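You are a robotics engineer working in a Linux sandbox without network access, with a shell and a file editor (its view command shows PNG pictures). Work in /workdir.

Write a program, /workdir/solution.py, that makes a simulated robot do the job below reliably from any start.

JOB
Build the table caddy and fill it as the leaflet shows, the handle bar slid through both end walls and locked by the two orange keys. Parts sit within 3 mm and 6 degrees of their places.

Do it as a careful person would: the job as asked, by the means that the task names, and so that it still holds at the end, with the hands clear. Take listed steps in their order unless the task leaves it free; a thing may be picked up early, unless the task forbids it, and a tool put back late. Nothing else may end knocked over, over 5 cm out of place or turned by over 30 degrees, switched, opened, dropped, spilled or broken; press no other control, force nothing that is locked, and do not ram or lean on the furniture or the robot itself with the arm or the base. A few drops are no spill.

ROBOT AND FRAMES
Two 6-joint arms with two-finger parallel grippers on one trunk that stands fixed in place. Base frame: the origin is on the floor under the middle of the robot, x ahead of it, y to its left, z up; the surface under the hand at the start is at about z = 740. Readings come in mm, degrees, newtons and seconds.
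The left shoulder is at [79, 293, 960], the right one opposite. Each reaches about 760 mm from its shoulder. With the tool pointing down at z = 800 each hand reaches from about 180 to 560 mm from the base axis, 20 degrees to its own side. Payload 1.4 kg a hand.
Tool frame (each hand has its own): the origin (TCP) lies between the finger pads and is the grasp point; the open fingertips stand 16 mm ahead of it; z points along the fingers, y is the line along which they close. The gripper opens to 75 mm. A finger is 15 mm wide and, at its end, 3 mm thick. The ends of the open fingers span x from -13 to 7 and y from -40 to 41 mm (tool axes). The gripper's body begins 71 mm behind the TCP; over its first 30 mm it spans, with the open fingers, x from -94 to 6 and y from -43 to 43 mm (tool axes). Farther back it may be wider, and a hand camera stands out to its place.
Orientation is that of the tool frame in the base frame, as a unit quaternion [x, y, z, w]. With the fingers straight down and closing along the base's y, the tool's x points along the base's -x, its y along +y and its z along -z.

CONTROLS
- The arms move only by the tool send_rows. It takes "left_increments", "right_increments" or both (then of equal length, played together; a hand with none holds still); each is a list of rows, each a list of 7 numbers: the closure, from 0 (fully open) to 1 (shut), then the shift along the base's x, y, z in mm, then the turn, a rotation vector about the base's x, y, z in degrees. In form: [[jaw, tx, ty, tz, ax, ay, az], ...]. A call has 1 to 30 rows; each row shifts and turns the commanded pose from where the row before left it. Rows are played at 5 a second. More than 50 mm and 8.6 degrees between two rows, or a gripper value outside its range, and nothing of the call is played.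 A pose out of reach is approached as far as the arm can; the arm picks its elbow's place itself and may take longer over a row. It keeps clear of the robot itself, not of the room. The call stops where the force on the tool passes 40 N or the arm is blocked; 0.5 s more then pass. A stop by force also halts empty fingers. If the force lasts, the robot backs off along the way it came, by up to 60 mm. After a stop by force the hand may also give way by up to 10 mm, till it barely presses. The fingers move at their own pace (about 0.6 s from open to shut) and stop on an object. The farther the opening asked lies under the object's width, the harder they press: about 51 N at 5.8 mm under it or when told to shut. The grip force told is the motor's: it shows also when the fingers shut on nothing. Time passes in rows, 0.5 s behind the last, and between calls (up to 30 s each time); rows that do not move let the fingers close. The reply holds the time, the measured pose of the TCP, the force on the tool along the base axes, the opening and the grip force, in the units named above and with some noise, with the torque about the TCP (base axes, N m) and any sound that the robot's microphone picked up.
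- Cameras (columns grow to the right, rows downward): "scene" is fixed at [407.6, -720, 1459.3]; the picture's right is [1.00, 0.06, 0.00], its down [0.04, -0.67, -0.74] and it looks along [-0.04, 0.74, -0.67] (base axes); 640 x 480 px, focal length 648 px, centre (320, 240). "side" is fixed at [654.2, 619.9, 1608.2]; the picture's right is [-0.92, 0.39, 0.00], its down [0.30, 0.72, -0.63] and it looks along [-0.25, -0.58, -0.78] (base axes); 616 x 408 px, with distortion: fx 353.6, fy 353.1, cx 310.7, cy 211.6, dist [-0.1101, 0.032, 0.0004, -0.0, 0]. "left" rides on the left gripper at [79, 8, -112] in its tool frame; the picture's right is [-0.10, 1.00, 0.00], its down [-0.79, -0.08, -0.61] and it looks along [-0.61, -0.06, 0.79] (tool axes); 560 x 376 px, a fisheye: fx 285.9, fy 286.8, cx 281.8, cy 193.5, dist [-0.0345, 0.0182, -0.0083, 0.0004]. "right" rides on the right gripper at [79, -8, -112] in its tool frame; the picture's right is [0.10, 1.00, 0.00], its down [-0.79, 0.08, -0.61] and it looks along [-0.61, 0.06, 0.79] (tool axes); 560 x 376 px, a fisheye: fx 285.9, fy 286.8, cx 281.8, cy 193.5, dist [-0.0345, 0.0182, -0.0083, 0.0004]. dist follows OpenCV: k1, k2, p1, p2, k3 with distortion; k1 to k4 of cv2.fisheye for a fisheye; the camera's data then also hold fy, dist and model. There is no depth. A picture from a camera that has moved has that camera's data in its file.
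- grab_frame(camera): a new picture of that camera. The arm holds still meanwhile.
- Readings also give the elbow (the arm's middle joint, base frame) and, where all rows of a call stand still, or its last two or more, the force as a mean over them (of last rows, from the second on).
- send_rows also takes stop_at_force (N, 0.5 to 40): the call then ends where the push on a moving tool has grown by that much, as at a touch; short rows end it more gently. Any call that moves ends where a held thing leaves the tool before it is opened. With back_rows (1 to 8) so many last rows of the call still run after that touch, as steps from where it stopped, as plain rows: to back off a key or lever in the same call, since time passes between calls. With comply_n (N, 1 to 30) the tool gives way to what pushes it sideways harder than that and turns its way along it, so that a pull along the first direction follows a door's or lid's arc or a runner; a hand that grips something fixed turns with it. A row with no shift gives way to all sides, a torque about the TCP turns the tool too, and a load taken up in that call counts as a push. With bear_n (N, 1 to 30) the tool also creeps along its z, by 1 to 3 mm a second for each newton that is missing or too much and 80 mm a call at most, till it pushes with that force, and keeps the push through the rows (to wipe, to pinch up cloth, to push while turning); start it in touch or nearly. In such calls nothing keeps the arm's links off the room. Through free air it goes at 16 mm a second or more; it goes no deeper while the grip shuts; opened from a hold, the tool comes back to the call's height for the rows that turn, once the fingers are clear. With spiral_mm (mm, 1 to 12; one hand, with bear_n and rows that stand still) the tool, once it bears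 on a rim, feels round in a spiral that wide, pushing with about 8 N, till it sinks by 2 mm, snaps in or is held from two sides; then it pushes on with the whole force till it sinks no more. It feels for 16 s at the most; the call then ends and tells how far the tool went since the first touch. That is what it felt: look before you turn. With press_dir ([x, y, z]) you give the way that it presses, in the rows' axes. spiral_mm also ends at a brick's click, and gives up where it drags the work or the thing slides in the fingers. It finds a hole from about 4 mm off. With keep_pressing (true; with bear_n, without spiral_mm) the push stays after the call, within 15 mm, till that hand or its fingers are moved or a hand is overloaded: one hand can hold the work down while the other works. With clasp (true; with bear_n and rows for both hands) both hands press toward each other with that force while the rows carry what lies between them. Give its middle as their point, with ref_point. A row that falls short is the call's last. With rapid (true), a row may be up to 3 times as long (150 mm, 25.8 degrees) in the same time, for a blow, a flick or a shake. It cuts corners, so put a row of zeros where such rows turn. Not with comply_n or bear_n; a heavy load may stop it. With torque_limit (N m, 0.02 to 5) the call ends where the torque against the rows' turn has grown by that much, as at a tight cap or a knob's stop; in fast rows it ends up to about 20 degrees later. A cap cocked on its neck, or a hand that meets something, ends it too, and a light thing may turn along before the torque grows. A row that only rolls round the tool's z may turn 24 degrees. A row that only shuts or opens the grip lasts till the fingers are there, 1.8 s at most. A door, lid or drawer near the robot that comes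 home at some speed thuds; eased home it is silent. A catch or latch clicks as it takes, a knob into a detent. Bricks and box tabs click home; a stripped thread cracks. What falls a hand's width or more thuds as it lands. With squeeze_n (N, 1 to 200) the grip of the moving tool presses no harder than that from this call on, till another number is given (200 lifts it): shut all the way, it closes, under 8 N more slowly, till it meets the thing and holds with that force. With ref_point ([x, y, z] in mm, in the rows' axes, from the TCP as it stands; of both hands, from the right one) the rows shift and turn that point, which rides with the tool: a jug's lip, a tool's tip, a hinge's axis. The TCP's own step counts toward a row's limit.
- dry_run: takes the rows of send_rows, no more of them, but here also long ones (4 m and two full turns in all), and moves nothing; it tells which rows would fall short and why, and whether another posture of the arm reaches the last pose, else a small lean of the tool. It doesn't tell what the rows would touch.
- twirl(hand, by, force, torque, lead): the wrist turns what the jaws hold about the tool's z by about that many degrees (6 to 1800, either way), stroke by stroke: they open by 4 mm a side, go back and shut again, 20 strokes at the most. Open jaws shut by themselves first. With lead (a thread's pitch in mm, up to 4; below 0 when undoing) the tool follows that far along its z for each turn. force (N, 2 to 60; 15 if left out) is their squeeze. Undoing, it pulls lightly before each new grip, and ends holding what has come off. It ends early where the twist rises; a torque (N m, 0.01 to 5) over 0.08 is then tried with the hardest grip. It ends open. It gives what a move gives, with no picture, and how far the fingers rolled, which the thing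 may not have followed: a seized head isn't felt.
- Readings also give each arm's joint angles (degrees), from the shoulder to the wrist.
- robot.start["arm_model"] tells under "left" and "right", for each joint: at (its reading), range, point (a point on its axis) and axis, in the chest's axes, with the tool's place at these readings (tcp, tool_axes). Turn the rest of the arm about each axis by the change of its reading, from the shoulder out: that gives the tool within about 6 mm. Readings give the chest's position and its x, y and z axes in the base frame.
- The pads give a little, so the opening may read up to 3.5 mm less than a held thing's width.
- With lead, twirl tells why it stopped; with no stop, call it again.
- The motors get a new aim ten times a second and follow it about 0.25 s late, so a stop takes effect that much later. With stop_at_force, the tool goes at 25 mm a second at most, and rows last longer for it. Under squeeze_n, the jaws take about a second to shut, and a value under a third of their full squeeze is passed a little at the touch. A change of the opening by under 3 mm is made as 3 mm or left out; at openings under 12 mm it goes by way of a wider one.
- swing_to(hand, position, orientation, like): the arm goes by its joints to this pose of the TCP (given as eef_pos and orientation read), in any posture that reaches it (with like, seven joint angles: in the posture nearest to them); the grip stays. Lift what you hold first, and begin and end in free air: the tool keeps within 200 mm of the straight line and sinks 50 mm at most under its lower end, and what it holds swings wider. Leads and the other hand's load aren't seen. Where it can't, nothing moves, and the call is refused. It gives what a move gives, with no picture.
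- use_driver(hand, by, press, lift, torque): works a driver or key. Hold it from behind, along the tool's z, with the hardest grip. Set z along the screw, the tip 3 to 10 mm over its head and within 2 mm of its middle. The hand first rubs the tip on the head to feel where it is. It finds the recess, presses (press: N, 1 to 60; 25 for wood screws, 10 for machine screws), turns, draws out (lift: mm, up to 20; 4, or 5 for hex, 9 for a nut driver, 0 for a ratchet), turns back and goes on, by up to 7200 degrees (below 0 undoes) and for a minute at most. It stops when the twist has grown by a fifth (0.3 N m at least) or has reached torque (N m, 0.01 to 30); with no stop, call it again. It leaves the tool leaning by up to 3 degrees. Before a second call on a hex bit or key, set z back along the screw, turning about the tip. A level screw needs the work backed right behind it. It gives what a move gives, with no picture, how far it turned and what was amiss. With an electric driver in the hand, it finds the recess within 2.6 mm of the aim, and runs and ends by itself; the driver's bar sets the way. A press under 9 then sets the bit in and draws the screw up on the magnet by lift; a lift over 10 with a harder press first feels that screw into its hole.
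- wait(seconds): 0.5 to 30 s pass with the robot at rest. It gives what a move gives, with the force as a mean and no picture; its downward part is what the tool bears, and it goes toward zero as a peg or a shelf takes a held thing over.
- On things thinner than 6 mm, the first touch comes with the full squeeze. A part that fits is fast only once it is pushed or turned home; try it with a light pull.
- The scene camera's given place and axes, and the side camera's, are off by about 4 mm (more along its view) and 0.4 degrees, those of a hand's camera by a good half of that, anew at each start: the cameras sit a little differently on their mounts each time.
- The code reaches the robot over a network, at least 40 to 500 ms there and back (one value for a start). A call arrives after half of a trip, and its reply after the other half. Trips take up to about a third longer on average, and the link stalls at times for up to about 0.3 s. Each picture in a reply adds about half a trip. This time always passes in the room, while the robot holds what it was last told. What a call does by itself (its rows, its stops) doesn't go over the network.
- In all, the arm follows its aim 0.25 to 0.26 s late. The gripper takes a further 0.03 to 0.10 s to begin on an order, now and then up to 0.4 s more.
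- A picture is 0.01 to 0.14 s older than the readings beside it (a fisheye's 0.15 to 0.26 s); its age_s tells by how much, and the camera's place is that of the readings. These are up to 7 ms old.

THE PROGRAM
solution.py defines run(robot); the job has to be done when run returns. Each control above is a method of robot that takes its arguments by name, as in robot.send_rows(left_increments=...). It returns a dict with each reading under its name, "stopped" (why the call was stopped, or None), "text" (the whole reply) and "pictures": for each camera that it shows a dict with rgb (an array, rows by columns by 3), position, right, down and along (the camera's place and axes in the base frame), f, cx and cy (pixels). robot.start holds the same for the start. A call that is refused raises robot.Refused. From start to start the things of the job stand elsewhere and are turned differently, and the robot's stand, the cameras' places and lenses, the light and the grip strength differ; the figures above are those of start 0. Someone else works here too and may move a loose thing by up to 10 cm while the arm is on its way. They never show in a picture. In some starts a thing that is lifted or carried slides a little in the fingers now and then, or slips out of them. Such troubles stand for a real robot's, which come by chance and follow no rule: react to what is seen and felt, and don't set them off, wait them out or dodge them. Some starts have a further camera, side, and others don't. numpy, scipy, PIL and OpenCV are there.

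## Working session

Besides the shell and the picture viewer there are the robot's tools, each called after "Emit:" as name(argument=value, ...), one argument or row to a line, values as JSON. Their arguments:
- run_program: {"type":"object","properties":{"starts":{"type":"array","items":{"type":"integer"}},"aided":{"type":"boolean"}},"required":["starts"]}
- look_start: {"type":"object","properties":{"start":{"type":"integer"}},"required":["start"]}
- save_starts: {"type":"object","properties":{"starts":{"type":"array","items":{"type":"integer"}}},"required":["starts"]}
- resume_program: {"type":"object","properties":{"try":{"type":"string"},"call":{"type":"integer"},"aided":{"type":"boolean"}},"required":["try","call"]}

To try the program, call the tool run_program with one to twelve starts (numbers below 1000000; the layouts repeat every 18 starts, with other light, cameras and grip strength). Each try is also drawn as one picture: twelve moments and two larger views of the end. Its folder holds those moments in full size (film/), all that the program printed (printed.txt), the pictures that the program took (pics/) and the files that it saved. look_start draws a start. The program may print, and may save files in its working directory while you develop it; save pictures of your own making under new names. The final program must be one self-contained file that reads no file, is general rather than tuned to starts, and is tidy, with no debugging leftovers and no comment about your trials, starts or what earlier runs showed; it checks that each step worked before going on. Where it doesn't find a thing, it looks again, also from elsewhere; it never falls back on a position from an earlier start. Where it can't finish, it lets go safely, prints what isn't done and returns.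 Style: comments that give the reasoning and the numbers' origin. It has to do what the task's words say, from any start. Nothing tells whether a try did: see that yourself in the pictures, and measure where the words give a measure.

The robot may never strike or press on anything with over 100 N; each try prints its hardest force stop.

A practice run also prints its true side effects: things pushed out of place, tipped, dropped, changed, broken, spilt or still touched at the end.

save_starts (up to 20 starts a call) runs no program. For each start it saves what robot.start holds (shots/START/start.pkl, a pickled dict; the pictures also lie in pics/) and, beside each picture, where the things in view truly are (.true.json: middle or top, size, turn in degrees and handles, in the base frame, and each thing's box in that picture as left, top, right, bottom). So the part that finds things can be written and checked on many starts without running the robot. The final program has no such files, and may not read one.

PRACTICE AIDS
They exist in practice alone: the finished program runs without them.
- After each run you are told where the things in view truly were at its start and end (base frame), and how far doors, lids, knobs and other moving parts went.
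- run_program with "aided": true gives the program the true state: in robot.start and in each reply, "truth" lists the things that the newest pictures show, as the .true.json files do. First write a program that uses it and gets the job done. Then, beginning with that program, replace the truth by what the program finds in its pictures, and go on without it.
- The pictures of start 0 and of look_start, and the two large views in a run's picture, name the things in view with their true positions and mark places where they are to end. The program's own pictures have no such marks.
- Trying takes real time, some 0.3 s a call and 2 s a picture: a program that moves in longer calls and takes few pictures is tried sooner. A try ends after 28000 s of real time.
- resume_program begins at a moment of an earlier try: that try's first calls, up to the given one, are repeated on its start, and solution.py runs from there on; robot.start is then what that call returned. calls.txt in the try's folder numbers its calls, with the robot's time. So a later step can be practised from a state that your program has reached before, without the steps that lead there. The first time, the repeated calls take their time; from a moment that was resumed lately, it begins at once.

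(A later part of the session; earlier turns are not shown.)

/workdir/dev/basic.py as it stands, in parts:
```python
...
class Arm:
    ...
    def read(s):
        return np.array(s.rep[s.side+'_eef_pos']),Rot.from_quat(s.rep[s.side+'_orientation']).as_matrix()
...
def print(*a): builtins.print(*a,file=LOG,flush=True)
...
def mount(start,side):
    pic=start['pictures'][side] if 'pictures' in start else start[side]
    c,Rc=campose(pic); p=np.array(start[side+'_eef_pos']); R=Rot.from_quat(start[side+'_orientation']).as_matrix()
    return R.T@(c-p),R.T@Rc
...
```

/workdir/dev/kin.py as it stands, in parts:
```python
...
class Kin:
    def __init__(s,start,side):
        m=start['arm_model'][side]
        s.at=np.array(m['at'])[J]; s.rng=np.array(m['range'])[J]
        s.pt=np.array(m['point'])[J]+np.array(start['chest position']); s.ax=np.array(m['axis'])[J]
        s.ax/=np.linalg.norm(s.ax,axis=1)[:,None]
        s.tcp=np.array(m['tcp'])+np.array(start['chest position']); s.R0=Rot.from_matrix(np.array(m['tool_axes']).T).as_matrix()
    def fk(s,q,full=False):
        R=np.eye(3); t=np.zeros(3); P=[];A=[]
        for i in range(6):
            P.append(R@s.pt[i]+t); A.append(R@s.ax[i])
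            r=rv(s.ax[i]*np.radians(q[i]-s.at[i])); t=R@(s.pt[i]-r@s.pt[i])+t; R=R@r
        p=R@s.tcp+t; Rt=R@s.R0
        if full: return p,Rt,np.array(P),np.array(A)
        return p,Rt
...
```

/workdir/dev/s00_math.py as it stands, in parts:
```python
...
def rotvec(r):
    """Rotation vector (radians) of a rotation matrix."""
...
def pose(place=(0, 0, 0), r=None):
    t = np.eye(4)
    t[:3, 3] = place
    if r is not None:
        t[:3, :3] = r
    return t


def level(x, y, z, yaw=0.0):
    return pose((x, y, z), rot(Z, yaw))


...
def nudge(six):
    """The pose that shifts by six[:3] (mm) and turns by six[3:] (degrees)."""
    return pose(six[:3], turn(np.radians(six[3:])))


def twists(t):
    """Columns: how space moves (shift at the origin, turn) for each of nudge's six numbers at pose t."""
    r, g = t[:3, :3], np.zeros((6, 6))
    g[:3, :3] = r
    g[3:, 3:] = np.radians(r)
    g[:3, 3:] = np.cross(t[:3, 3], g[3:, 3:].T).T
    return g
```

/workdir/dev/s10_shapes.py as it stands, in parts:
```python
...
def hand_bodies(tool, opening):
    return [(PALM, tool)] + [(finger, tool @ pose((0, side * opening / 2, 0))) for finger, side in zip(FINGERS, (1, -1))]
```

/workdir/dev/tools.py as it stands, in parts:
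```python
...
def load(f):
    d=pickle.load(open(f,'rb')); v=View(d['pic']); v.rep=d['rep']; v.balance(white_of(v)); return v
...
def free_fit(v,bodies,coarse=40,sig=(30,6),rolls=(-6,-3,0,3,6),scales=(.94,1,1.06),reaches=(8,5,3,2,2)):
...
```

```bash
cd /workdir; cat > tmp/cal1.py <<'E'
import sys,glob; sys.path.insert(0,'dev')
from tools import *
def world(dx,dy):
    l=lambda x,y,z: level(x+dx,y+dy,z,-90)
    return dict(left=[(SIDE_WALL,l(425,250,758)),(DIVIDER,l(470,250,758)),(SIDE_WALL,l(515,250,758)),(LEFT_RACK,l(470,250,758))],
     right=[(CROSS,l(425,-155,746)),(END_WALL,l(470,-155,746)),(END_WALL,l(515,-155,746)),(RIGHT_RACK,l(470,-155,758)),(KEY,l(363,-295,764)),(KEY,l(407,-295,764)),(KEY_BLOCK,l(385,-295,764))])
if __name__=='__main__':
  for D in sys.argv[1:]:
    dx,dy,st=pickle.load(open(D+'/meta.pkl','rb')); W=world(dx,dy); out=[]
    for f in sorted(glob.glob(D+'/[lr]*.pkl')):
        side='left' if '/left' in f else 'right'
        v=load(f); T=pose(v.rep[side+'_eef_pos'],Rotation.from_quat(v.rep[side+'_orientation']).as_matrix())
        B=W['left']+W['right']+hand_bodies(T,v.rep[side+'_gripper_width'])
        e=free_fit(v,B,coarse=40,rolls=(-6,-3,0,3,6)); q=np.mean((e['w']>.3)&(abs(e['r'])<.7))
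        out.append(dict(name=f.split('/')[-1][:-4],side=side,q=np.array(v.rep[side+'_joint angles'])[[0,1,3,4,5,6]],tool=T,told=v.told,true=v.pose,cov=e['cov'],quality=q))
    print(D,np.round(sorted(o['quality'] for o in out),2)[[0,1,2,3,5,10,30,60]])
    pickle.dump(out,open(D+'/fits.pk','wb'))
E
export OMP_NUM_THREADS=1; time (python3 tmp/cal1.py runs/007_start4 runs/007_start0 & python3 tmp/cal1.py runs/007_start5; wait)
cat > tmp/cal2.py <<'E'
import sys,glob; sys.path.insert(0,'dev')
from tools import *
from kin import Kin
from scipy.optimize import least_squares
np.set_printoptions(precision=2,suppress=True,linewidth=170)
for D in sys.argv[1:]:
    dx,dy,st=pickle.load(open(D+'/meta.pkl','rb')); out=pickle.load(open(D+'/fits.pk','rb'))
    for side in ['left','right']:
        k=Kin(st,side); O=[o for o in out if o['side']==side and o['quality']>.55]
        for o in O:
            p,R,P,A=k.fk(o['q'],True); Jt=np.radians(np.vstack([np.cross(P,A).T,A.T]))
            o['J']=np.linalg.solve(twists(o['told']),Jt); d=inv(o['told'])@o['true']; o['d']=np.r_[d[:3,3],np.degrees(rotvec(d[:3,:3]))]
            o['dq']=np.linalg.solve(o['J'],o['d'])
        M=[o for o in O if 'h' not in o['name'][5:]]
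        print(D,side,len(M),'dq mean',np.mean([o['dq'] for o in M],0),'sd',np.std([o['dq'] for o in M],0))
        if D.endswith('4'):
            for o in O: print(o['name'][-6:],o['q'].round(0),o['dq'],np.sqrt(np.diag(o['cov']))[[0,2,3]])
E
python3 tmp/cal2.py runs/007_start4 runs/007_start0 runs/007_start5
```

```text
runs/007_start5 [0.61 0.62 0.63 0.64 0.65 0.68 0.76 0.79]
runs/007_start4 [0.63 0.63 0.64 0.64 0.66 0.69 0.77 0.83]
runs/007_start0 [0.56 0.56 0.57 0.58 0.59 0.61 0.71 0.8 ]
runs/007_start4 left 22 dq mean [-0.57  1.85 -1.63  1.51 -0.92 -1.3 ] sd [0.48 0.4  0.9  0.73 0.23 0.67]
left00 [22. 35. 64. 76. 99. 32.] [-0.8   2.34 -2.73  2.33 -0.79 -1.49] [0.21 0.17 0.07]
left01 [  6.   9. 120.  30.  67. -61.] [-0.07  1.61 -0.96  1.19 -0.87 -0.79] [0.15 0.09 0.03]
left02 [ -8.  14. 111.  38.  58. -68.] [-0.01  1.21 -0.75  0.91 -1.01 -0.34] [0.2  0.13 0.04]
left03 [ 39.  26.  84.  70. 125.  76.] [-1.22  1.64 -1.29  1.21 -0.46 -1.98] [0.41 0.19 0.08]
left04 [ 26.  12. 110.  41. 114.  71.] [-0.95  2.06 -1.49  1.39 -0.73 -1.8 ] [0.26 0.13 0.07]
left05 [ 10.  33.  77.  73.  78. -78.] [-0.23  1.44 -1.47  1.52 -1.03 -0.92] [0.36 0.13 0.03]
left06 [ 12.  23.  95.  45.  96. -11.] [-0.61  2.06 -1.91  1.92 -1.07 -1.28] [0.13 0.12 0.05]
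left07 [ 41.  -8. 138.  17. 120.  38.] [-1.69  1.91 -0.17 -0.41 -1.5  -2.96] [0.18 0.15 0.06]
left08 [ 7. 44. 60. 82. 94. 53.] [-0.36  2.9  -4.23  2.89 -0.59 -1.13] [0.5  0.23 0.1 ]
left09 [ 16.  29.  88.  58. 107.  49.] [-0.61  2.32 -2.54  2.29 -0.83 -1.37] [0.28 0.12 0.06]
left10 [  5.   6. 119.  32.  82. -26.] [-0.06  1.75 -1.06  1.18 -0.82 -0.9 ] [0.13 0.13 0.05]
left11 [  7.  -2. 130.  24.  76. -50.] [-0.47  1.77 -0.64  0.72 -0.87 -0.92] [0.21 0.12 0.04]
left12 [ -5.   8. 116.  46.  54. -66.] [ 0.2   1.24 -0.8   0.82 -0.92 -0.2 ] [0.16 0.11 0.03]
left13 [ 15.  25.  88.  57. 101.  10.] [-0.7   2.03 -2.04  1.86 -0.97 -1.39] [0.15 0.14 0.06]
left14 [ 35.   4. 121.  32. 119.  58.] [-1.32  1.71 -0.63  0.44 -1.14 -2.58] [0.21 0.15 0.07]
left15 [ 28.  18.  95.  57. 119. 108.] [-0.98  1.84 -1.61  1.73 -0.87 -2.02] [0.34 0.23 0.1 ]
left16 [15. 36. 76. 68. 98. 52.] [-0.43  2.26 -2.86  2.35 -0.55 -1.28] [0.33 0.12 0.07]
left17 [   5.   32.   72.   69.   74. -100.] [-0.24  1.55 -1.62  2.03 -1.06 -0.94] [0.37 0.17 0.03]
left18 [ 21.   8. 100.  56.  95.  14.] [-0.87  1.85 -1.16  1.27 -0.93 -1.58] [0.17 0.15 0.06]
left19 [ -16.   38.   76.   73.   49. -102.] [ 0.19  1.34 -1.69  1.44 -1.3  -0.25] [0.25 0.16 0.02]
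left20 [ 13.  33.  73.  74.  84. -68.] [-0.53  1.73 -1.83  1.87 -1.16 -1.13] [0.48 0.16 0.04]
left21 [15. 27. 81. 62. 92. 25.] [-0.72  2.22 -2.28  2.18 -0.86 -1.4 ] [0.17 0.15 0.06]
t21h00 [ 16.  33.  73.  73.  84. -68.] [-0.53  1.48 -1.41  1.63 -0.92 -1.12] [0.49 0.18 0.05]
t21h01 [ 12.  33.  73.  73.  84. -68.] [-0.31  1.54 -1.49  1.7  -0.97 -1.09] [0.52 0.17 0.05]
t21h02 [ 12.  36.  73.  73.  84. -68.] [-0.4   1.51 -1.6   1.7  -1.03 -1.07] [0.43 0.14 0.04]
t21h03 [ 12.  33.  73.  74.  84. -68.] [-0.35  1.62 -1.47  1.57 -1.02 -1.02] [0.5  0.17 0.04]
t21h04 [ 12.  33.  76.  74.  84. -68.] [-0.31  1.65 -1.59  1.62 -0.96 -1.01] [0.43 0.16 0.04]
t21h05 [ 12.  33.  73.  74.  84. -68.] [-0.26  1.51 -1.31  1.57 -1.02 -1.02] [0.48 0.16 0.04]
t21h06 [ 12.  33.  73.  76.  84. -68.] [-0.33  1.5  -1.48  1.47 -0.98 -1.03] [0.46 0.16 0.04]
t21h07 [ 12.  33.  73.  74.  84. -68.] [-0.28  1.35 -1.27  1.63 -0.99 -0.99] [0.49 0.16 0.04]
t21h08 [ 12.  33.  73.  74.  87. -68.] [-0.4   1.39 -1.27  1.59 -1.07 -1.07] [0.55 0.19 0.05]
t21h09 [ 12.  33.  72.  74.  85. -68.] [-0.49  1.6  -1.68  1.81 -0.92 -1.05] [0.53 0.18 0.05]
t21h10 [ 12.  33.  73.  74.  85. -65.] [-0.37  1.43 -1.27  1.59 -0.85 -1.08] [0.45 0.16 0.04]
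t21h11 [ 13.  33.  73.  74.  85. -66.] [-0.51  1.52 -1.49  1.69 -0.98 -0.93] [0.48 0.17 0.04]
runs/007_start4 right 22 dq mean [ 1.1   1.2  -1.92  2.22  2.42 -2.63] sd [0.26 0.37 0.76 0.57 0.35 0.21]
ight00 [ 13.   8.  96.  64.  85. -51.] [ 0.66  1.09 -1.8   2.07  2.28 -2.92] [0.34 0.18 0.04]
ight01 [ -3.  -6. 123.  42.  68. -66.] [ 1.12  0.96 -1.09  1.43  2.2  -2.57] [0.28 0.14 0.04]
ight02 [ 17.  16.  96.  59.  90. -63.] [ 0.56  1.3  -2.27  2.44  2.01 -3.28] [0.3  0.18 0.07]
ight03 [  5.  10. 107.  49.  81. -89.] [ 0.85  1.24 -1.94  2.3   2.06 -2.86] [0.2  0.11 0.04]
ight04 [ 21.   6. 105.  52. 109.  70.] [ 1.11  1.2  -1.75  2.51  2.72 -2.58] [0.27 0.22 0.09]
ight05 [  9.  -9. 125.  42.  88.  11.] [ 1.56  0.79 -1.01  1.62  2.97 -2.3 ] [0.18 0.13 0.07]
ight06 [-14.  26.  81.  79.  60. -73.] [ 1.09  1.05 -1.98  1.73  1.7  -2.61] [0.27 0.17 0.04]
ight07 [ 27.  -9. 126.  34. 104.  36.] [ 1.15  1.02 -1.    1.71  3.12 -2.79] [0.18 0.15 0.07]
ight08 [  7.  15.  91.  75.  87. 108.] [ 1.49  1.53 -2.56  2.57  2.52 -2.51] [0.3  0.16 0.05]
ight09 [ 9. 16. 94. 64. 91. 84.] [ 1.24  1.28 -2.22  2.65  2.64 -2.32] [0.26 0.18 0.07]
ight10 [  2.  12. 102.  59.  81. 100.] [ 1.49  1.18 -2.    2.53  2.56 -2.5 ] [0.26 0.14 0.05]
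ight11 [ 18.  27.  74.  82. 105. 108.] [ 0.99  2.23 -3.8   3.46  2.34 -2.49] [0.22 0.21 0.06]
ight12 [ 10.   8. 107.  52.  93. -18.] [ 1.27  1.07 -1.76  2.22  2.45 -2.6 ] [0.23 0.12 0.07]
ight13 [  0.  15.  98.  55.  73. -38.] [ 1.05  0.9  -1.7   2.02  2.3  -2.68] [0.23 0.15 0.05]
ight14 [  4.  16.  88.  70.  73. -26.] [ 0.69  1.06 -1.97  2.09  2.36 -2.74] [0.26 0.18 0.06]
ight15 [ 14.   9.  96.  61. 102.  16.] [ 1.14  1.12 -1.79  2.37  2.6  -2.47] [0.23 0.23 0.08]
ight16 [ 13.  24.  86.  64.  98. -31.] [ 1.08  1.34 -2.4   2.55  2.24 -2.73] [0.29 0.18 0.06]
ight17 [ -3.  12. 100.  59.  63. -67.] [ 0.91  1.1  -1.6   1.76  2.02 -2.73] [0.22 0.14 0.03]
ight18 [-14.  -2. 113.  60.  62. -55.] [ 1.17  0.65 -0.85  1.21  1.91 -2.5 ] [0.28 0.14 0.05]
ight19 [ 10. -15. 129.  37.  83.   9.] [ 1.13  0.8  -0.81  1.47  2.85 -2.59] [0.18 0.14 0.07]
ight20 [ 26.  28.  69.  82. 106.  53.] [ 1.02  2.16 -3.73  3.37  2.69 -2.57] [0.23 0.26 0.08]
ight21 [ 20.  13. 100.  53. 107.  61.] [ 1.4   1.35 -2.17  2.78  2.82 -2.63] [0.24 0.19 0.08]
t21h00 [ 29.  28.  69.  82. 107.  53.] [ 0.89  2.14 -3.69  3.31  2.73 -2.67] [0.23 0.24 0.08]
t21h01 [ 26.  28.  69.  82. 107.  53.] [ 1.2   2.13 -3.63  3.34  2.71 -2.54] [0.22 0.26 0.08]
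t21h02 [ 26.  30.  70.  82. 107.  53.] [ 1.22  1.99 -3.56  3.33  2.68 -2.56] [0.24 0.23 0.08]
t21h03 [ 26.  28.  69.  82. 107.  53.] [ 0.98  2.21 -3.63  3.3   2.66 -2.72] [0.23 0.25 0.08]
t21h04 [ 26.  28.  72.  82. 107.  53.] [ 1.08  2.09 -3.48  3.12  2.64 -2.55] [0.24 0.24 0.08]
t21h05 [ 26.  28.  69.  82. 107.  53.] [ 1.12  2.2  -3.61  3.3   2.69 -2.52] [0.23 0.26 0.08]
t21h06 [ 26.  28.  69.  84. 107.  53.] [ 1.1   2.22 -3.69  3.18  2.66 -2.49] [0.25 0.26 0.08]
t21h07 [ 26.  28.  70.  82. 107.  53.] [ 1.18  2.23 -3.67  3.42  2.69 -2.57] [0.23 0.25 0.08]
t21h08 [ 26.  28.  70.  82. 110.  53.] [ 1.26  2.12 -3.53  3.41  2.67 -2.52] [0.29 0.27 0.08]
t21h09 [ 26.  28.  69.  82. 107.  53.] [ 1.14  2.1  -3.56  3.37  2.77 -2.59] [0.24 0.26 0.08]
t21h10 [ 26.  28.  69.  82. 107.  56.] [ 1.07  2.18 -3.72  3.41  2.73 -2.64] [0.25 0.26 0.08]
t21h11 [ 26.  28.  69.  82. 107.  54.] [ 1.15  2.09 -3.6   3.32  2.75 -2.56] [0.24 0.26 0.08]
runs/007_start0 left 22 dq mean [ 0.07  0.65 -0.72  0.97  0.06 -1.02] sd [0.2  0.25 0.58 0.44 0.16 0.27]
runs/007_start0 right 22 dq mean [ 0.72  3.51 -3.2   3.62  2.1  -4.36] sd [0.55 0.67 1.15 0.99 0.26 0.63]
runs/007_start5 left 22 dq mean [ 0.71 -0.08 -0.32 -0.16  1.27 -0.12] sd [0.52 0.64 0.82 0.44 0.21 0.62]
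runs/007_start5 right 22 dq mean [ 0.47  0.09 -0.22  1.2   1.36 -0.38] sd [0.33 0.42 0.59 0.28 0.22 0.27]
real	0m55.496s
user	1m20.044s
sys	0m2.346s
```

```bash
cd /workdir; cat > tmp/cal3.py <<'E'
import sys,glob; sys.path.insert(0,'dev')
from tools import *
from kin import Kin
from scipy.optimize import least_squares
np.set_printoptions(precision=2,suppress=True,linewidth=190)
def lever(k,q):
    p,R,P,A=k.fk(q,True); com=p+R@np.array([-44,0,-130.])
    # masses: forearm middle, wrist, hand
    pts=[(P[1]+P[2])/2,(P[2]+P[3])/2,P[3],com]; m=[1.2,1.0,.4,.9]; first=[1,2,3,5]
    t=np.zeros(6)
    for x,mm,f in zip(pts,m,first):
        for j in range(f+1): t[j]+=A[j]@np.cross(x-P[j],[0,0,-9.8e-3*mm])
    return t
def model(k,o,x,mode):
    q=o['q']; dq=x[:6].copy(); i=12
    if 'g' in mode: dq[1:5]+=x[i:i+4]*o['tau'][1:5]; i+=4
    if 's' in mode: dq+=x[i:i+6]*(q-o['qm'])/57.3; i+=6
    if 'b' in mode: dq[1:5]+=x[i:i+4]*np.tanh(o['tau'][1:5]/.05); i+=4
    if 'h' in mode: dq+=x[i:i+6]*o['dir']; i+=6
    p,R=k.fk(q+dq); p0,R0=o['fk']; T=pose(p,R)@inv(pose(p0,R0))@o['told']@nudge(x[6:12])
    if 'r' in mode: T=pose(k.pt[0])@nudge(x[i:i+6])@pose(-k.pt[0])@T; i+=6
    return T
for mode in sys.argv[1].split(','):
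  print(mode)
  for D in sys.argv[2:]:
    dx,dy,st=pickle.load(open(D+'/meta.pkl','rb')); out=pickle.load(open(D+'/fits.pk','rb'))
    for side in ['left','right']:
        k=Kin(st,side); O=[o for o in out if o['side']==side]
        O.sort(key=lambda o:(int(o['name'][len(side):][:2]),'h' not in o['name'][5:],o['name']))
        prev=O[0]['q']; dr=np.zeros(6)
        for o in O:
            o['tau']=lever(k,o['q']); o['fk']=k.fk(o['q']); o['qm']=np.array([0,20,95,60,90,0]); d=o['q']-prev; dr=np.where(abs(d)>1,np.sign(d),dr); o['dir']=dr; prev=o['q']
            o['W']=np.linalg.cholesky(np.linalg.inv(o['cov']*4+np.diag([.3]*3+[.1]*3)**2)).T
        O=[o for o in O if 'h' not in o['name'][5:] or int(o['name'][-2:])%3==0]
        sig=[3]*6+[2.5]*3+[.3]*3+([2]*4 if 'g' in mode else [])+([2]*6 if 's' in mode else [])+([1]*4 if 'b' in mode else [])+([1]*6 if 'h' in mode else [])+([3]*3+[1]*3 if 'r' in mode else [])
        sig=np.array(sig,float)
        def err(x,o,at=np.eye(4)):
            d=inv(model(k,o,x,mode)@at)@o['true']@at; return np.r_[d[:3,3],np.degrees(rotvec(d[:3,:3]))]
        s=least_squares(lambda x:np.r_[np.concatenate([o['W']@err(x,o) for o in O]),x/sig],0*sig,method='lm')
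        E=np.array([err(s.x,o,inv(o['told'])@o['tool']) for o in O])
        print(D[-1],side[0],round(s.cost),'rms',np.sqrt((E**2).mean(0)),s.x[:6],s.x[6:12],s.x[12:])
E
python3 tmp/cal3.py x,g,gh,gs,gr runs/007_start4 runs/007_start0 runs/007_start5
```

```text
x
4 l 671 rms [1.37 2.11 1.78 0.22 0.22 0.24] [-0.66  1.02 -0.93  1.63 -1.   -1.41] [-0.34  0.02  3.61 -0.02  0.07  0.1 ] []
4 r 462 rms [1.88 1.3  1.27 0.2  0.16 0.16] [ 1.03  1.24 -1.8   2.07  2.32 -2.6 ] [ 0.46 -0.33 -0.84 -0.21 -0.23 -0.29] []
0 l 282 rms [0.93 1.31 1.08 0.17 0.18 0.18] [ 0.01  0.31 -0.09  0.57 -0.03 -1.04] [0.19 1.16 0.21 0.09 0.02 0.06] []
0 r 1709 rms [2.58 2.86 3.45 0.25 0.23 0.17] [ 0.61  2.94 -4.62  5.59  2.24 -4.37] [ 1.05 -6.49  6.19 -0.16 -0.15 -0.12] []
5 l 117 rms [0.61 0.78 0.5  0.14 0.14 0.15] [ 0.63 -0.36  0.76 -0.69  1.17 -0.24] [ 0.18  5.02  2.63 -0.12  0.11  0.06] []
5 r 131 rms [0.9  0.73 0.59 0.1  0.13 0.12] [ 0.35  0.38 -0.52  1.21  1.31 -0.45] [ 1.42 -1.29 -1.87 -0.09 -0.01 -0.08] []
g
4 l 278 rms [0.8  1.39 0.87 0.36 0.21 0.18] [-0.62  2.21 -2.28  1.74 -0.92 -1.33] [-0.41 -0.68  3.77  0.02 -0.01  0.05] [-0.14  0.21  1.19 -1.65]
4 r 231 rms [1.09 1.07 0.69 0.21 0.26 0.14] [ 1.04  1.88 -7.12  2.11  2.34 -2.62] [ 0.45 -0.37 -1.12 -0.13 -0.24 -0.28] [-0.08  1.13  0.09 -2.51]
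0 l 149 rms [0.72 0.94 0.56 0.25 0.2  0.12] [ 0.04  0.82 -0.05  0.77  0.02 -1.02] [ 0.03  0.03  1.05  0.06 -0.01  0.01] [-0.07 -0.09  1.11 -0.4 ]
0 r 646 rms [1.61 1.97 1.22 0.46 0.41 0.21] [  0.5    5.1  -11.68   5.54   2.21  -4.43] [ 1.36 -5.88  5.61 -0.07  0.02 -0.06] [-0.29  1.5   0.11 -2.87]
5 l 99 rms [0.65 0.76 0.4  0.12 0.15 0.14] [ 0.61 -0.86  1.25 -0.36  1.14 -0.24] [-0.03  3.44  3.97 -0.23  0.13  0.08] [ 0.06 -0.19  1.01  1.18]
5 r 95 rms [0.73 0.62 0.4  0.12 0.12 0.12] [ 0.36  0.73 -1.08  1.19  1.32 -0.45] [ 1.38 -1.67 -1.67 -0.15 -0.03 -0.08] [-0.05  0.09  0.64 -0.18]
gh
4 l 243 rms [0.7  1.25 0.81 0.32 0.2  0.19] [-0.65  2.25 -2.81  1.7  -0.92 -1.33] [-0.59 -0.42  3.33  0.   -0.01  0.05] [-0.14  0.33  0.97 -1.71 -0.1   0.01  0.06  0.05 -0.04 -0.1 ]
4 r 166 rms [1.   0.76 0.66 0.21 0.23 0.1 ] [ 0.98  1.72 -7.24  2.12  2.31 -2.65] [ 0.55 -0.39 -1.4  -0.15 -0.25 -0.26] [-0.05  1.15 -0.15 -2.22 -0.15 -0.04  0.06  0.   -0.01 -0.07]
0 l 118 rms [0.59 0.79 0.51 0.23 0.19 0.11] [ 0.01  0.91 -0.56  0.72  0.01 -1.05] [-0.25  0.29  0.45  0.01  0.01  0.04] [-0.07  0.03  0.84 -0.69 -0.12 -0.01  0.02  0.   -0.11 -0.12]
0 r 573 rms [1.41 1.81 1.26 0.43 0.34 0.19] [  0.47   4.66 -12.89   5.6    2.19  -4.44] [ 1.65 -5.79  5.2  -0.07  0.03 -0.07] [-0.2   1.74 -0.12 -3.11 -0.13  0.02  0.23  0.16 -0.09 -0.09]
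5 l 74 rms [0.5  0.66 0.35 0.12 0.14 0.12] [ 0.57 -0.81  0.92 -0.36  1.13 -0.25] [-0.15  3.71  3.6  -0.3   0.14  0.1 ] [ 0.06 -0.11  0.7   1.54 -0.09 -0.04 -0.01 -0.04 -0.03 -0.05]
5 r 55 rms [0.59 0.4  0.33 0.1  0.11 0.09] [ 0.35  0.73 -1.8   1.16  1.31 -0.47] [ 1.43 -1.47 -2.43 -0.16 -0.02 -0.06] [-0.03  0.24  0.3  -1.05 -0.13 -0.03  0.01 -0.02 -0.16 -0.12]
gs
4 l 174 rms [0.67 0.86 0.78 0.23 0.16 0.15] [-0.46 -0.58 -4.69  2.18 -0.93 -1.37] [-0.56 -1.38  3.48 -0.05 -0.    0.05] [ 0.29  0.64  0.93  0.06 -0.65 -1.59  1.35  1.01  0.17 -0.21]
4 r 171 rms [0.65 0.83 0.58 0.21 0.19 0.17] [ 1.14  3.77 -7.63  2.13  2.27 -2.7 ] [ 0.65  0.03 -2.1  -0.17 -0.27 -0.28] [-0.31  1.24 -0.9   1.02 -0.85  2.14  0.63  0.1   0.72 -0.11]
0 l 129 rms [0.69 0.75 0.58 0.21 0.17 0.11] [ 0.07 -1.12 -1.13  1.1   0.03 -1.03] [-0.02 -0.67  1.35  0.03 -0.01  0.01] [ 0.22  0.09  0.76  1.11 -0.16 -1.31  0.6   0.25  0.31 -0.09]
0 r 417 rms [1.17 1.17 1.05 0.34 0.31 0.28] [  0.76   6.38 -13.56   5.61   2.05  -4.59] [ 2.48 -4.53  3.67 -0.07 -0.06 -0.19] [-0.4   1.91 -2.16  0.69 -1.46  2.29  1.76  0.39  0.52 -0.19]
5 l 94 rms [0.62 0.76 0.38 0.11 0.14 0.13] [ 0.63 -2.16  3.11 -0.59  1.16 -0.23] [ 0.1   3.7   3.86 -0.2   0.11  0.06] [ 0.24 -0.57  1.76  0.5   0.14 -1.5  -0.21  0.2  -0.07 -0.02]
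5 r 71 rms [0.61 0.47 0.33 0.12 0.14 0.11] [ 0.6   0.4  -1.74  0.95  1.28 -0.5 ] [ 1.6  -0.59 -3.2  -0.13 -0.03 -0.09] [ 0.03  0.27  0.17  0.28 -0.7  -0.39  0.24  0.15 -0.02 -0.17]
gr
4 l 86 rms [0.59 0.61 0.38 0.11 0.11 0.1 ] [-0.37 -0.13 -0.    1.79 -1.15 -1.1 ] [-0.77 -0.62  2.41 -0.21  0.06  0.08] [ 0.05  0.13  1.21  1.87 10.22 -0.22 -3.21  0.09 -0.83  0.04]
4 r 79 rms [0.54 0.53 0.29 0.08 0.07 0.14] [ 0.4  -0.16  0.91  1.63  2.19 -3.22] [-0.16  0.77 -3.23 -0.27 -0.12 -0.13] [ 0.06 -0.1   1.08  1.2   9.64  5.4  -2.95  0.06 -0.83  0.04]
0 l 78 rms [0.6  0.56 0.41 0.13 0.12 0.1 ] [-0.22 -0.34  0.94  0.68  0.07 -1.29] [ 0.31  0.7  -0.22 -0.07 -0.08 -0.05] [ 0.06 -0.02  1.06  2.1   6.22 -2.8  -2.24 -0.12 -0.8   0.02]
0 r 82 rms [0.48 0.41 0.38 0.07 0.1  0.12] [ 0.12 -0.24  2.55  4.42  1.9  -4.75] [ 2.75 -2.43  0.18 -0.21 -0.07 -0.22] [-0.   -0.57  1.34  0.59 17.86  6.41 -5.91 -0.12 -0.26  0.01]
5 l 76 rms [0.57 0.69 0.37 0.1  0.12 0.12] [ 0.22 -0.31 -0.15 -0.25  1.41 -0.63] [ 0.36  4.04  3.6  -0.22  0.02  0.  ] [ 0.07  0.1   0.95  1.89  0.28 -3.39 -1.57 -0.27 -0.62 -0.02]
5 r 64 rms [0.54 0.46 0.33 0.08 0.1  0.12] [ 0.24 -0.59  1.73  0.9   1.17 -0.49] [ 1.37 -0.44 -3.55 -0.19  0.01 -0.06] [ 0.03 -0.22  0.75  0.83  5.27  2.38 -1.92 -0.05 -0.28  0.03]
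```

```bash
cd /workdir; export OMP_NUM_THREADS=1; python3 - <<'E'
s=open('tmp/cal3.py').read()
s=s.replace("sig=[3]*6+[2.5]*3+[.3]*3","sig=[3]*6+([20]*3+[5]*3 if 'M' in mode else [2.5]*3+[.3]*3)").replace("[3]*3+[1]*3 if 'r'","[25]*3+[1e-3 if 'f' in mode else 1]*3 if 'r'")
s=s.replace("    if 'r' in mode: T=","    if 'w' in mode:\n        c=T@inv(o['told'])@o['tool']; T=pose(c[:3,3])@nudge(np.r_[0,0,0,x[-3:]])@pose(-c[:3,3])@T\n    if 'r' in mode: T=").replace("        sig=np.array(sig,float)","        sig=np.array(sig+([4]*3 if 'w' in mode else []),float)")
open('tmp/cal3.py','w').write(s)
E
(python3 tmp/cal3.py gM,grf runs/007_start4 runs/007_start0 runs/007_start5 > tmp/o1 &  python3 tmp/cal3.py grh,gw runs/007_start4 runs/007_start0 runs/007_start5 > tmp/o2; wait); cat tmp/o1 tmp/o2
```

```text
gM
4 l 277 rms [0.81 1.39 0.87 0.36 0.21 0.17] [-0.62  2.2  -2.25  1.75 -0.92  0.99] [ 4.51 -0.81  3.78  0.02 -1.43  1.89] [-0.14  0.2   1.22 -1.6 ]
4 r 229 rms [1.08 1.06 0.69 0.21 0.26 0.14] [ 1.03  1.88 -7.07  2.1   2.34  1.23] [-7.98 -0.42 -1.15 -0.15  2.13 -3.33] [-0.08  1.12  0.1  -2.47]
0 l 149 rms [0.72 0.94 0.56 0.25 0.2  0.12] [ 0.04  0.82 -0.04  0.77  0.02 -0.04] [ 2.12 -0.02  1.03  0.06 -0.61  0.78] [-0.07 -0.09  1.11 -0.39]
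0 r 640 rms [1.63 1.98 1.22 0.45 0.41 0.21] [  0.5    5.09 -11.74   5.6    2.21  -3.29] [-1.11 -6.17  5.76 -0.08  0.72 -0.96] [-0.29  1.5   0.18 -2.72]
5 l 96 rms [0.65 0.76 0.4  0.12 0.15 0.14] [ 0.61 -0.86  1.23 -0.35  1.14 -1.8 ] [-3.27  3.53  4.1  -0.24  1.08 -1.15] [ 0.06 -0.18  1.02  1.24]
5 r 95 rms [0.73 0.62 0.4  0.12 0.12 0.12] [ 0.36  0.74 -1.09  1.2   1.32 -0.2 ] [ 0.84 -1.72 -1.67 -0.16  0.12 -0.27] [-0.05  0.09  0.65 -0.16]
grf
4 l 101 rms [0.67 0.59 0.49 0.12 0.14 0.14] [-0.44 -0.82 -0.6   1.79 -0.93 -1.17] [-0.79 -0.19  1.86 -0.21  0.08  0.11] [ 0.04  0.28  1.06  0.66  9.8  -0.95 -3.31  0.   -0.    0.  ]
4 r 78 rms [0.58 0.55 0.3  0.1  0.08 0.14] [ 0.35 -1.14  1.4   2.    2.29 -3.33] [-0.14  1.99 -4.75 -0.26 -0.12 -0.13] [ 0.07 -0.27  1.13 -0.61  9.49  6.21 -6.26 -0.   -0.    0.  ]
0 l 82 rms [0.59 0.57 0.41 0.14 0.14 0.12] [-0.3  -1.22  1.46  0.78  0.05 -1.35] [ 0.33  0.96 -0.85 -0.1  -0.09 -0.06] [ 0.06 -0.14  1.09  0.83  6.13 -3.23 -2.9   0.   -0.    0.  ]
0 r 63 rms [0.47 0.43 0.39 0.08 0.1  0.12] [ 0.1  -0.9   2.41  5.11  2.06 -4.81] [ 2.86 -1.61 -0.61 -0.19 -0.09 -0.24] [  0.03  -0.63   1.51   0.11  18.46   7.28 -10.32  -0.    -0.     0.  ]
5 l 84 rms [0.53 0.75 0.39 0.12 0.13 0.14] [ 0.16 -1.16  1.33 -0.03  1.19 -0.66] [ 0.51  4.35  2.89 -0.26 -0.01 -0.04] [ 0.08 -0.25  1.11  0.8   0.51 -3.39 -3.14 -0.   -0.   -0.  ]
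5 r 65 rms [0.56 0.46 0.33 0.09 0.11 0.12] [ 0.23 -0.93  1.71  1.05  1.29 -0.57] [ 1.42 -0.02 -3.95 -0.18 -0.01 -0.07] [ 0.04 -0.24  0.78  0.36  5.17  3.05 -3.09 -0.   -0.    0.  ]
grh
4 l 56 rms [0.48 0.44 0.3  0.11 0.09 0.1 ] [-0.37 -0.26  0.33  1.92 -1.2  -1.07] [-0.96 -0.17  1.74 -0.22  0.08  0.09] [ 0.06  0.05  1.13  1.59 -0.09 -0.05 -0.02 -0.02 -0.07 -0.06 10.65  0.03 -4.55  0.12 -0.87  0.04]
4 r 40 rms [0.38 0.37 0.26 0.07 0.06 0.09] [ 0.32 -0.02  0.6   1.82  2.18 -3.28] [-0.15  0.99 -3.57 -0.28 -0.11 -0.11] [ 0.06 -0.09  0.96  1.38 -0.12 -0.04 -0.   -0.03 -0.03 -0.02  9.38  5.67 -4.07  0.08 -0.95  0.04]
0 l 52 rms [0.52 0.4  0.25 0.1  0.1  0.09] [-0.22 -0.46  0.85  0.75  0.04 -1.29] [ 0.06  1.06 -0.9  -0.13 -0.05 -0.01] [ 0.07 -0.    0.93  1.8  -0.1  -0.06 -0.03 -0.04 -0.1  -0.08  6.55 -2.67 -3.11 -0.11 -0.78  0.02]
0 r 51 rms [0.47 0.42 0.27 0.06 0.1  0.11] [ 0.1  -0.58  2.3   4.88  1.91 -4.76] [ 2.8  -1.86 -0.44 -0.21 -0.07 -0.22] [ 0.05 -0.56  1.5   0.74 -0.04 -0.05  0.01  0.03 -0.05 -0.03 18.9   6.84 -9.16 -0.04 -0.46  0.01]
5 l 48 rms [0.41 0.55 0.25 0.1  0.1  0.09] [ 0.16 -0.33 -0.09  0.11  1.34 -0.65] [ 0.28  4.78  2.98 -0.26  0.02  0.02] [ 0.09  0.01  0.86  2.02 -0.1  -0.05  0.01 -0.02 -0.05 -0.05  0.14 -3.43 -3.99 -0.21 -0.74 -0.02]
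5 r 34 rms [0.46 0.31 0.28 0.08 0.09 0.08] [ 0.26 -0.27  0.86  0.97  1.17 -0.49] [ 1.43 -0.43 -3.86 -0.18  0.01 -0.05] [ 0.04 -0.08  0.52  0.17 -0.11 -0.03 -0.   -0.02 -0.15 -0.1   4.84  2.04 -2.07  0.03 -0.42  0.03]
gw
4 l 252 rms [0.74 1.15 0.86 0.26 0.23 0.16] [-0.69  1.44 -1.21  0.73 -1.1  -1.21] [-0.38 -1.57  3.66 -0.1   0.    0.06] [-0.13  0.18  0.97 -2.61  0.44  0.89 -0.15]
4 r 191 rms [0.88 0.91 0.62 0.18 0.17 0.14] [ 1.07  0.82 -4.12  0.51  2.41 -3.31] [ 0.55 -0.24 -1.85 -0.21 -0.11 -0.18] [-0.07  0.79 -0.04 -4.67 -0.15  1.19 -0.73]
0 l 142 rms [0.7  0.8  0.54 0.21 0.19 0.13] [ 0.1   0.44  0.38  0.23  0.12 -1.36] [ 0.01 -0.26  0.93  0.   -0.09 -0.05] [-0.06 -0.07  0.98 -0.91 -0.04  0.47  0.39]
0 r 440 rms [1.19 1.42 1.16 0.24 0.32 0.22] [ 0.7   2.38 -8.26  2.1   2.7  -5.3 ] [ 2.45 -5.55  4.2  -0.14  0.06 -0.1 ] [-0.21  1.46 -0.36 -6.94 -0.21  2.65 -1.01]
5 l 89 rms [0.62 0.77 0.38 0.09 0.14 0.12] [ 0.72 -0.41  0.51  0.18  1.38 -0.51] [-0.02  3.96  3.97 -0.19  0.07  0.04] [ 0.05 -0.13  1.05  1.74 -0.27 -0.53  0.35]
5 r 92 rms [0.69 0.61 0.42 0.11 0.11 0.12] [ 0.31  0.43 -0.54  0.74  1.19 -0.51] [ 1.29 -1.69 -1.93 -0.19  0.01 -0.04] [-0.04  0.06  0.54 -0.67 -0.29  0.25 -0.06]
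```

```bash
cd /workdir
cat > dev/s30_chain.py <<'E'
from s20_view import *

# ---------------------------------------------------------------- the arms' geometry

JOINTS = [0, 1, 3, 4, 5, 6]   # the third of the seven readings belongs to no joint


class Chain:
    """An arm as a turning plane with three pitch joints, a side joint and a roll; solved in closed form.

    Its six angles (degrees) are: the plane's azimuth; the upper arm's pitch from straight up; the
    elbow's bend; the wrist's bend; the lean out of the plane; the roll about the tool's z."""

    def __init__(self, model, chest):
        point, axis = np.array(model["point"])[JOINTS] + chest, np.array(model["axis"])[JOINTS]
        tool = pose(np.array(model["tcp"]) + chest, Rotation.from_matrix(np.array(model["tool_axes"]).T).as_matrix())
        wrist = point[5] + axis[5] * ((point[4] - point[5]) @ axis[5])   # where the last two axes meet
        self.root = np.r_[point[0, :2], point[1, 2]]
        self.offset = np.linalg.norm(point[1] - self.root)
        self.links = np.linalg.norm([point[2] - point[1], point[3] - point[2], wrist - point[3]], axis=1)
        self.wrist = put(inv(tool), wrist)
        now = self.solve(tool)
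        signs = np.sign(np.sum(axis * self.place(now)[2], 1))
        self.limits = np.sort(now[:, None] + signs[:, None] * (
            np.array(model["range"])[JOINTS] - np.array(model["at"])[JOINTS, None]), 1)
        self.limits[2, 0] = 0   # the elbow doesn't pass through straight

    def place(self, q):
        """Tool poses, and a point and the axis of each joint, for one or many sets of angles."""
        q = np.radians(q)[..., None]
        out = np.cos(q[..., 0, :]) * X + np.sin(q[..., 0, :]) * Y
        across = np.cos(q[..., 0, :]) * Y - np.sin(q[..., 0, :]) * X
        points, pitch = [self.root + 0 * out, self.root + self.offset * out], 0
        for i in range(3):
            pitch = pitch + q[..., 1 + i, :]
            ahead = np.sin(pitch) * out + np.cos(pitch) * Z
            points.append(points[-1] + self.links[i] * ahead)
        x0 = np.cos(pitch) * out - np.sin(pitch) * Z
        z = np.cos(q[..., 4, :]) * ahead - np.sin(q[..., 4, :]) * across
        y0 = np.cos(q[..., 4, :]) * across + np.sin(q[..., 4, :]) * ahead
        cosine, sine = np.cos(q[..., 5, :]), np.sin(q[..., 5, :])
        tool = np.zeros(out.shape[:-1] + (4, 4))
        tool[..., :3, :3] = np.stack([cosine * x0 + sine * y0, cosine * y0 - sine * x0, z], -1)
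        tool[..., :3, 3], tool[..., 3, 3] = points[-1] - tool[..., :3, :3] @ self.wrist, 1
        return tool, np.stack(points + points[-1:], -2), np.stack([Z + 0 * out, across, across, across, x0, z], -2)

    def solve(self, tool):
        """Angles for one or many tool poses. Past full reach the elbow's bend comes out negative."""
        wrist = tool[..., :3, 3] + tool[..., :3, :3] @ self.wrist - self.root
        azimuth = np.arctan2(wrist[..., 1], wrist[..., 0])
        cosine, sine = np.cos(azimuth)[..., None], np.sin(azimuth)[..., None]
        out, across, z = cosine * X + sine * Y, cosine * Y - sine * X, tool[..., :3, 2]
        pitch = np.pi - np.arctan2(np.sum(z * out, -1), -z[..., 2])
        lean = -np.arcsin(np.clip(np.sum(z * across, -1), -1, 1))
        x0 = np.cos(pitch)[..., None] * out - np.sin(pitch)[..., None] * Z
        roll = np.arctan2(-np.sum(x0 * tool[..., :3, 1], -1), np.sum(x0 * tool[..., :3, 0], -1))
        a, b, c = self.links
        far = np.hypot(wrist[..., 0], wrist[..., 1]) - self.offset - c * np.sin(pitch)
        high = wrist[..., 2] - c * np.cos(pitch)
        bend = (far ** 2 + high ** 2 - a * a - b * b) / (2 * a * b)
        elbow = np.arccos(np.clip(bend, -1, 1))
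        shoulder = np.arctan2(far, high) - np.arctan2(b * np.sin(elbow), a + b * np.cos(elbow))
        return np.degrees(np.stack([azimuth, shoulder, elbow - np.maximum(bend - 1, 0), pitch - shoulder - elbow, lean, roll], -1))

    def twists(self, q):
        """Columns: how the hand moves for one degree of each joint."""
        _, points, axes = self.place(q)
        return np.radians(np.vstack([np.cross(points, axes).T, axes.T]))

    def loads(self, q):
        """Torque (N m) of the arm's own weight on each joint; the masses (kg) are estimates."""
        tool, points, axes = self.place(q)
        hand = tool[..., :3, 3] + tool[..., :3, :3] @ np.array([-44.0, 0, -130])
        masses = [(1.2, points[..., 1:3, :].mean(-2), 1), (1.0, points[..., 2:4, :].mean(-2), 2), (0.4, points[..., 3, :], 3), (0.9, hand, 5)]
        lever = np.cross(Z, axes)
        return sum(-9.8e-3 * mass * np.sum((at[..., None, :] - points) * lever, -1) * (np.arange(6) <= last) for mass, at, last in masses)


def read_pose(reply, side):
    return pose(reply[side + "_eef_pos"], Rotation.from_quat(reply[side + "_orientation"]).as_matrix())


def row_between(a, b, closure):
    return [float(closure)] + np.concatenate(gap(a, b)).tolist()
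E
python3 - <<'E'
import sys; sys.path.insert(0,'dev')
from s30_chain import *
import pickle
np.set_printoptions(precision=2,suppress=True,linewidth=170)
dx,dy,st=pickle.load(open('runs/007_start5/meta.pkl','rb')); out=pickle.load(open('runs/007_start5/fits.pk','rb'))
for side in ['left','right']:
    c=Chain(st['arm_model'][side],st['chest position']); print(c.root,c.offset,c.links,c.wrist,c.limits.T)
    O=[o for o in out if o['side']==side]; T=np.array([o['tool'] for o in O]); q=c.solve(T); Q=np.array([o['q'] for o in O])
    print(np.abs(c.place(q)[0]-T).max(), q[0],Q[0],[np.polyfit(Q[:,j],q[:,j],1).round(2) for j in range(6)],[np.polyfit(Q[:,j],q[:,j],1,full=True)[1].round(2) for j in range(6)],c.loads(q[0]))
E
cat > solution.py <<'E'
import sys,pickle,time; sys.path.insert(0,'/workdir/dev')
from s30_chain import *
def run(robot):
    side='right'; ch=Chain(robot.start['arm_model'][side],robot.start['chest position'])
    S=dict(c=ch.solve(read_pose(robot.start,side))); LOG=[]
    def play(qs,tag):
        T=ch.place(np.array([S['c']]+list(qs)))[0]
        rep=robot.send_rows(right_increments=[row_between(a,b,0) for a,b in zip(T[:-1],T[1:])]); S['c']=np.array(qs[-1])
        q=ch.solve(read_pose(rep,side)); LOG.append(dict(tag=tag,c=S['c'].copy(),q=q,F=rep[side+'_contact_force'],M=rep[side+'_moment'],t=rep['t'])); return q
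    def go(q,tag,n=None,tail=2):
        n=n or int(np.abs(q-S['c']).max()/3.5+1); return play([S['c']+(q-S['c'])*(i+1)/n for i in range(n)]+[q]*tail,tag)
    rng=np.random.default_rng(0); t0=time.time()
    for P in [pose((300,-100,930),rot(Z,30)@DOWN),pose((400,0,950),rot(Z,45)@rot(Y,-30)@DOWN)]:
        q0=ch.solve(P); go(q0,'go')
        for k in range(3):
            for s in (1,-1):
                go(q0+s*2*np.array([1,1,-1,-1,1,1]),'far')
                go(q0,'plain')
                for w in range(2): play([q0]*5,'wait')
                for name,hold,n in [('d1',1,16),('d2',2,12)]:
                    go(q0+s*2*np.array([1,1,-1,-1,1,1]),'far')
                    amp=np.array([.45,.8,1.0,1.4,1.0,1.3])*np.array([1,1,-1,-1,1,1])*(1.5 if hold==1 else 1)
                    qs=[q0]+[q0+amp*(-1)**i*(1-i/n) for i in range(n) for _ in range(hold)]+[q0]*2
                    play(qs,name)
                q0=q0+rng.normal(0,.5,6)
        for i in range(14): go(q0+np.array([1,1,-1,-1,1,1])*.15*(i+1),'up',1,0)
        for i in range(14): go(q0+np.array([1,1,-1,-1,1,1])*.15*(13-i),'dn',1,0)
    pickle.dump(LOG,open('ctl.pk','wb')); print(time.time()-t0)
E
```

```text
[ 60.1 300.  959.8] 20.014494747557325 [264.04 252.28  74.02] [ -44.04    0.06 -166.28] [[-173.    -88.02    0.    -74.25  -88.   -118.  ]
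 [ 148.    117.98  161.26  101.75   88.    118.  ]]
3.410605131648481e-13 [   5.07   22.46   79.18   69.87   -8.62 -103.52] [ -5.1  22.6  92.8  56.2  98.6 103.6] [array([-1., -0.]), array([ 1.  , -0.05]), array([  1.  , -13.75]), array([ 1.  , 13.79]), array([-1.  , 89.95]), array([-1.  , -0.01])] [array([0.04]), array([0.09]), array([0.19]), array([0.18]), array([0.08]), array([0.16])] [0.   7.37 4.5  0.14 0.05 0.  ]
[  60.1 -300.   959.8] 19.997249810911498 [263.97 252.23  73.94] [ -44.01   -0.   -166.36] [[-148.    -88.      0.    -74.24  -87.99 -118.  ]
 [ 173.    118.    161.25  101.76   88.01  118.  ]]
3.410605131648481e-13 [ 28.74  16.04  71.68  78.68  -1.35 -35.18] [ 28.8  16.1  85.4  64.9  88.7 -35.1] [array([1.  , 0.05]), array([ 1.  , -0.05]), array([  1.  , -13.81]), array([ 1.  , 13.76]), array([  1.  , -89.92]), array([ 1.  , -0.01])] [array([0.07]), array([0.08]), array([0.13]), array([0.12]), array([0.17]), array([0.14])] [ 0.    6.75  4.67  0.23  0.01 -0.  ]
```

Emit:
run_program(
  starts=[4,5],
)

```text
start 4: the program ran to its end; ended at 305 s after 154 calls; force stops 0; side effects: none; picture: runs/008_start4/film.png
truly, at the start (base frame, mm): caddy base middle [339.0, 6.0, 746.0], turned 180.0 degrees; side wall middle [425.0, 200.0, 778.0], turned -90.0 degrees; side wall middle [515.0, 200.0, 778.0], turned -90.0 degrees; tabbed divider middle [470.0, 200.0, 778.0], turned -90.0 degrees; cross divider middle [425.0, -205.0, 770.0], turned -90.0 degrees; end wall middle [470.0, -205.0, 815.0], turned -90.0 degrees; end wall middle [515.0, -205.0, 815.0], turned -90.0 degrees; handle bar middle [325.0, -180.0, 758.0], turned -90.0 degrees; orange key middle [363.0, -345.0, 770.0], turned -90.0 degrees; orange key middle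 [407.0, -345.0, 770.0], turned -90.0 degrees; salt shaker middle [255.0, 154.0, 780.0], turned 157.0 degrees; pepper shaker middle [354.0, 388.0, 780.0], turned 112.0 degrees; sauce bottle middle [256.0, 274.0, 791.0], turned 112.0 degrees; mustard bottle middle [429.0, 376.0, 791.0], turned -60.0 degrees; leaflet middle [723.0, 84.0, 873.0], turned -96.0 degrees
truly, at the end (base frame, mm): caddy base middle [339.0, 6.0, 746.0], turned 180.0 degrees; side wall middle [425.0, 200.0, 778.0], turned -90.0 degrees; side wall middle [515.0, 200.0, 778.0], turned -90.0 degrees; tabbed divider middle [470.0, 200.0, 778.0], turned -90.0 degrees; cross divider middle [425.0, -205.0, 770.0], turned -90.0 degrees; end wall middle [470.0, -205.0, 815.0], turned -90.0 degrees; end wall middle [515.0, -205.0, 815.0], turned -90.0 degrees; handle bar middle [325.0, -180.0, 758.0], turned -90.0 degrees; orange key middle [363.0, -345.0, 770.0], turned -90.0 degrees; orange key middle [407.0, -345.0, 770.0], turned -90.0 degrees; salt shaker middle [255.0, 154.0, 780.0], turned 157.0 degrees; pepper shaker middle [354.0, 388.0, 780.0], turned 112.0 degrees; sauce bottle middle [256.0, 274.0, 791.0], turned 112.0 degrees; mustard bottle middle [429.0, 376.0, 791.0], turned -60.0 degrees; leaflet middle [723.0, 84.0, 873.0], turned -96.0 degrees
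133.8005337715149

start 5: the program ran to its end; ended at 272 s after 154 calls; force stops 0; side effects: none; picture: runs/008_start5/film.png
truly, at the start (base frame, mm): caddy base middle [488.0, 89.0, 746.0], turned 88.0 degrees; side wall middle [425.0, 300.0, 778.0], turned -90.0 degrees; side wall middle [515.0, 300.0, 778.0], turned -90.0 degrees; tabbed divider middle [470.0, 300.0, 778.0], turned -90.0 degrees; cross divider middle [425.0, -105.0, 770.0], turned -90.0 degrees; end wall middle [470.0, -105.0, 815.0], turned -90.0 degrees; end wall middle [515.0, -105.0, 815.0], turned -90.0 degrees; handle bar middle [325.0, -80.0, 758.0], turned -90.0 degrees; orange key middle [363.0, -245.0, 770.0], turned -90.0 degrees; orange key middle [407.0, -245.0, 770.0], turned -90.0 degrees; salt shaker middle [319.0, 196.0, 780.0], turned 36.0 degrees; pepper shaker middle [288.0, 388.0, 780.0], turned 34.0 degrees; sauce bottle middle [323.0, 79.0, 791.0], turned -144.0 degrees; mustard bottle middle [345.0, 312.0, 791.0], turned 62.0 degrees; red letter v middle [365.0, -490.0, 783.0], turned -90.0 degrees; red letter i middle [425.0, -490.0, 783.0], turned -90.0 degrees
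truly, at the end (base frame, mm): caddy base middle [488.0, 89.0, 746.0], turned 88.0 degrees; side wall middle [425.0, 300.0, 778.0], turned -90.0 degrees; side wall middle [515.0, 300.0, 778.0], turned -90.0 degrees; tabbed divider middle [470.0, 300.0, 778.0], turned -90.0 degrees; cross divider middle [425.0, -105.0, 770.0], turned -90.0 degrees; end wall middle [470.0, -105.0, 815.0], turned -90.0 degrees; end wall middle [515.0, -105.0, 815.0], turned -90.0 degrees; handle bar middle [325.0, -80.0, 758.0], turned -90.0 degrees; orange key middle [363.0, -245.0, 770.0], turned -90.0 degrees; orange key middle [407.0, -245.0, 770.0], turned -90.0 degrees; salt shaker middle [319.0, 196.0, 780.0], turned 36.0 degrees; pepper shaker middle [288.0, 388.0, 780.0], turned 34.0 degrees; sauce bottle middle [323.0, 79.0, 791.0], turned -144.0 degrees; mustard bottle middle [345.0, 312.0, 791.0], turned 62.0 degrees; leaflet middle [764.0, 100.0, 873.0], turned -90.0 degrees
114.98007297515869
```

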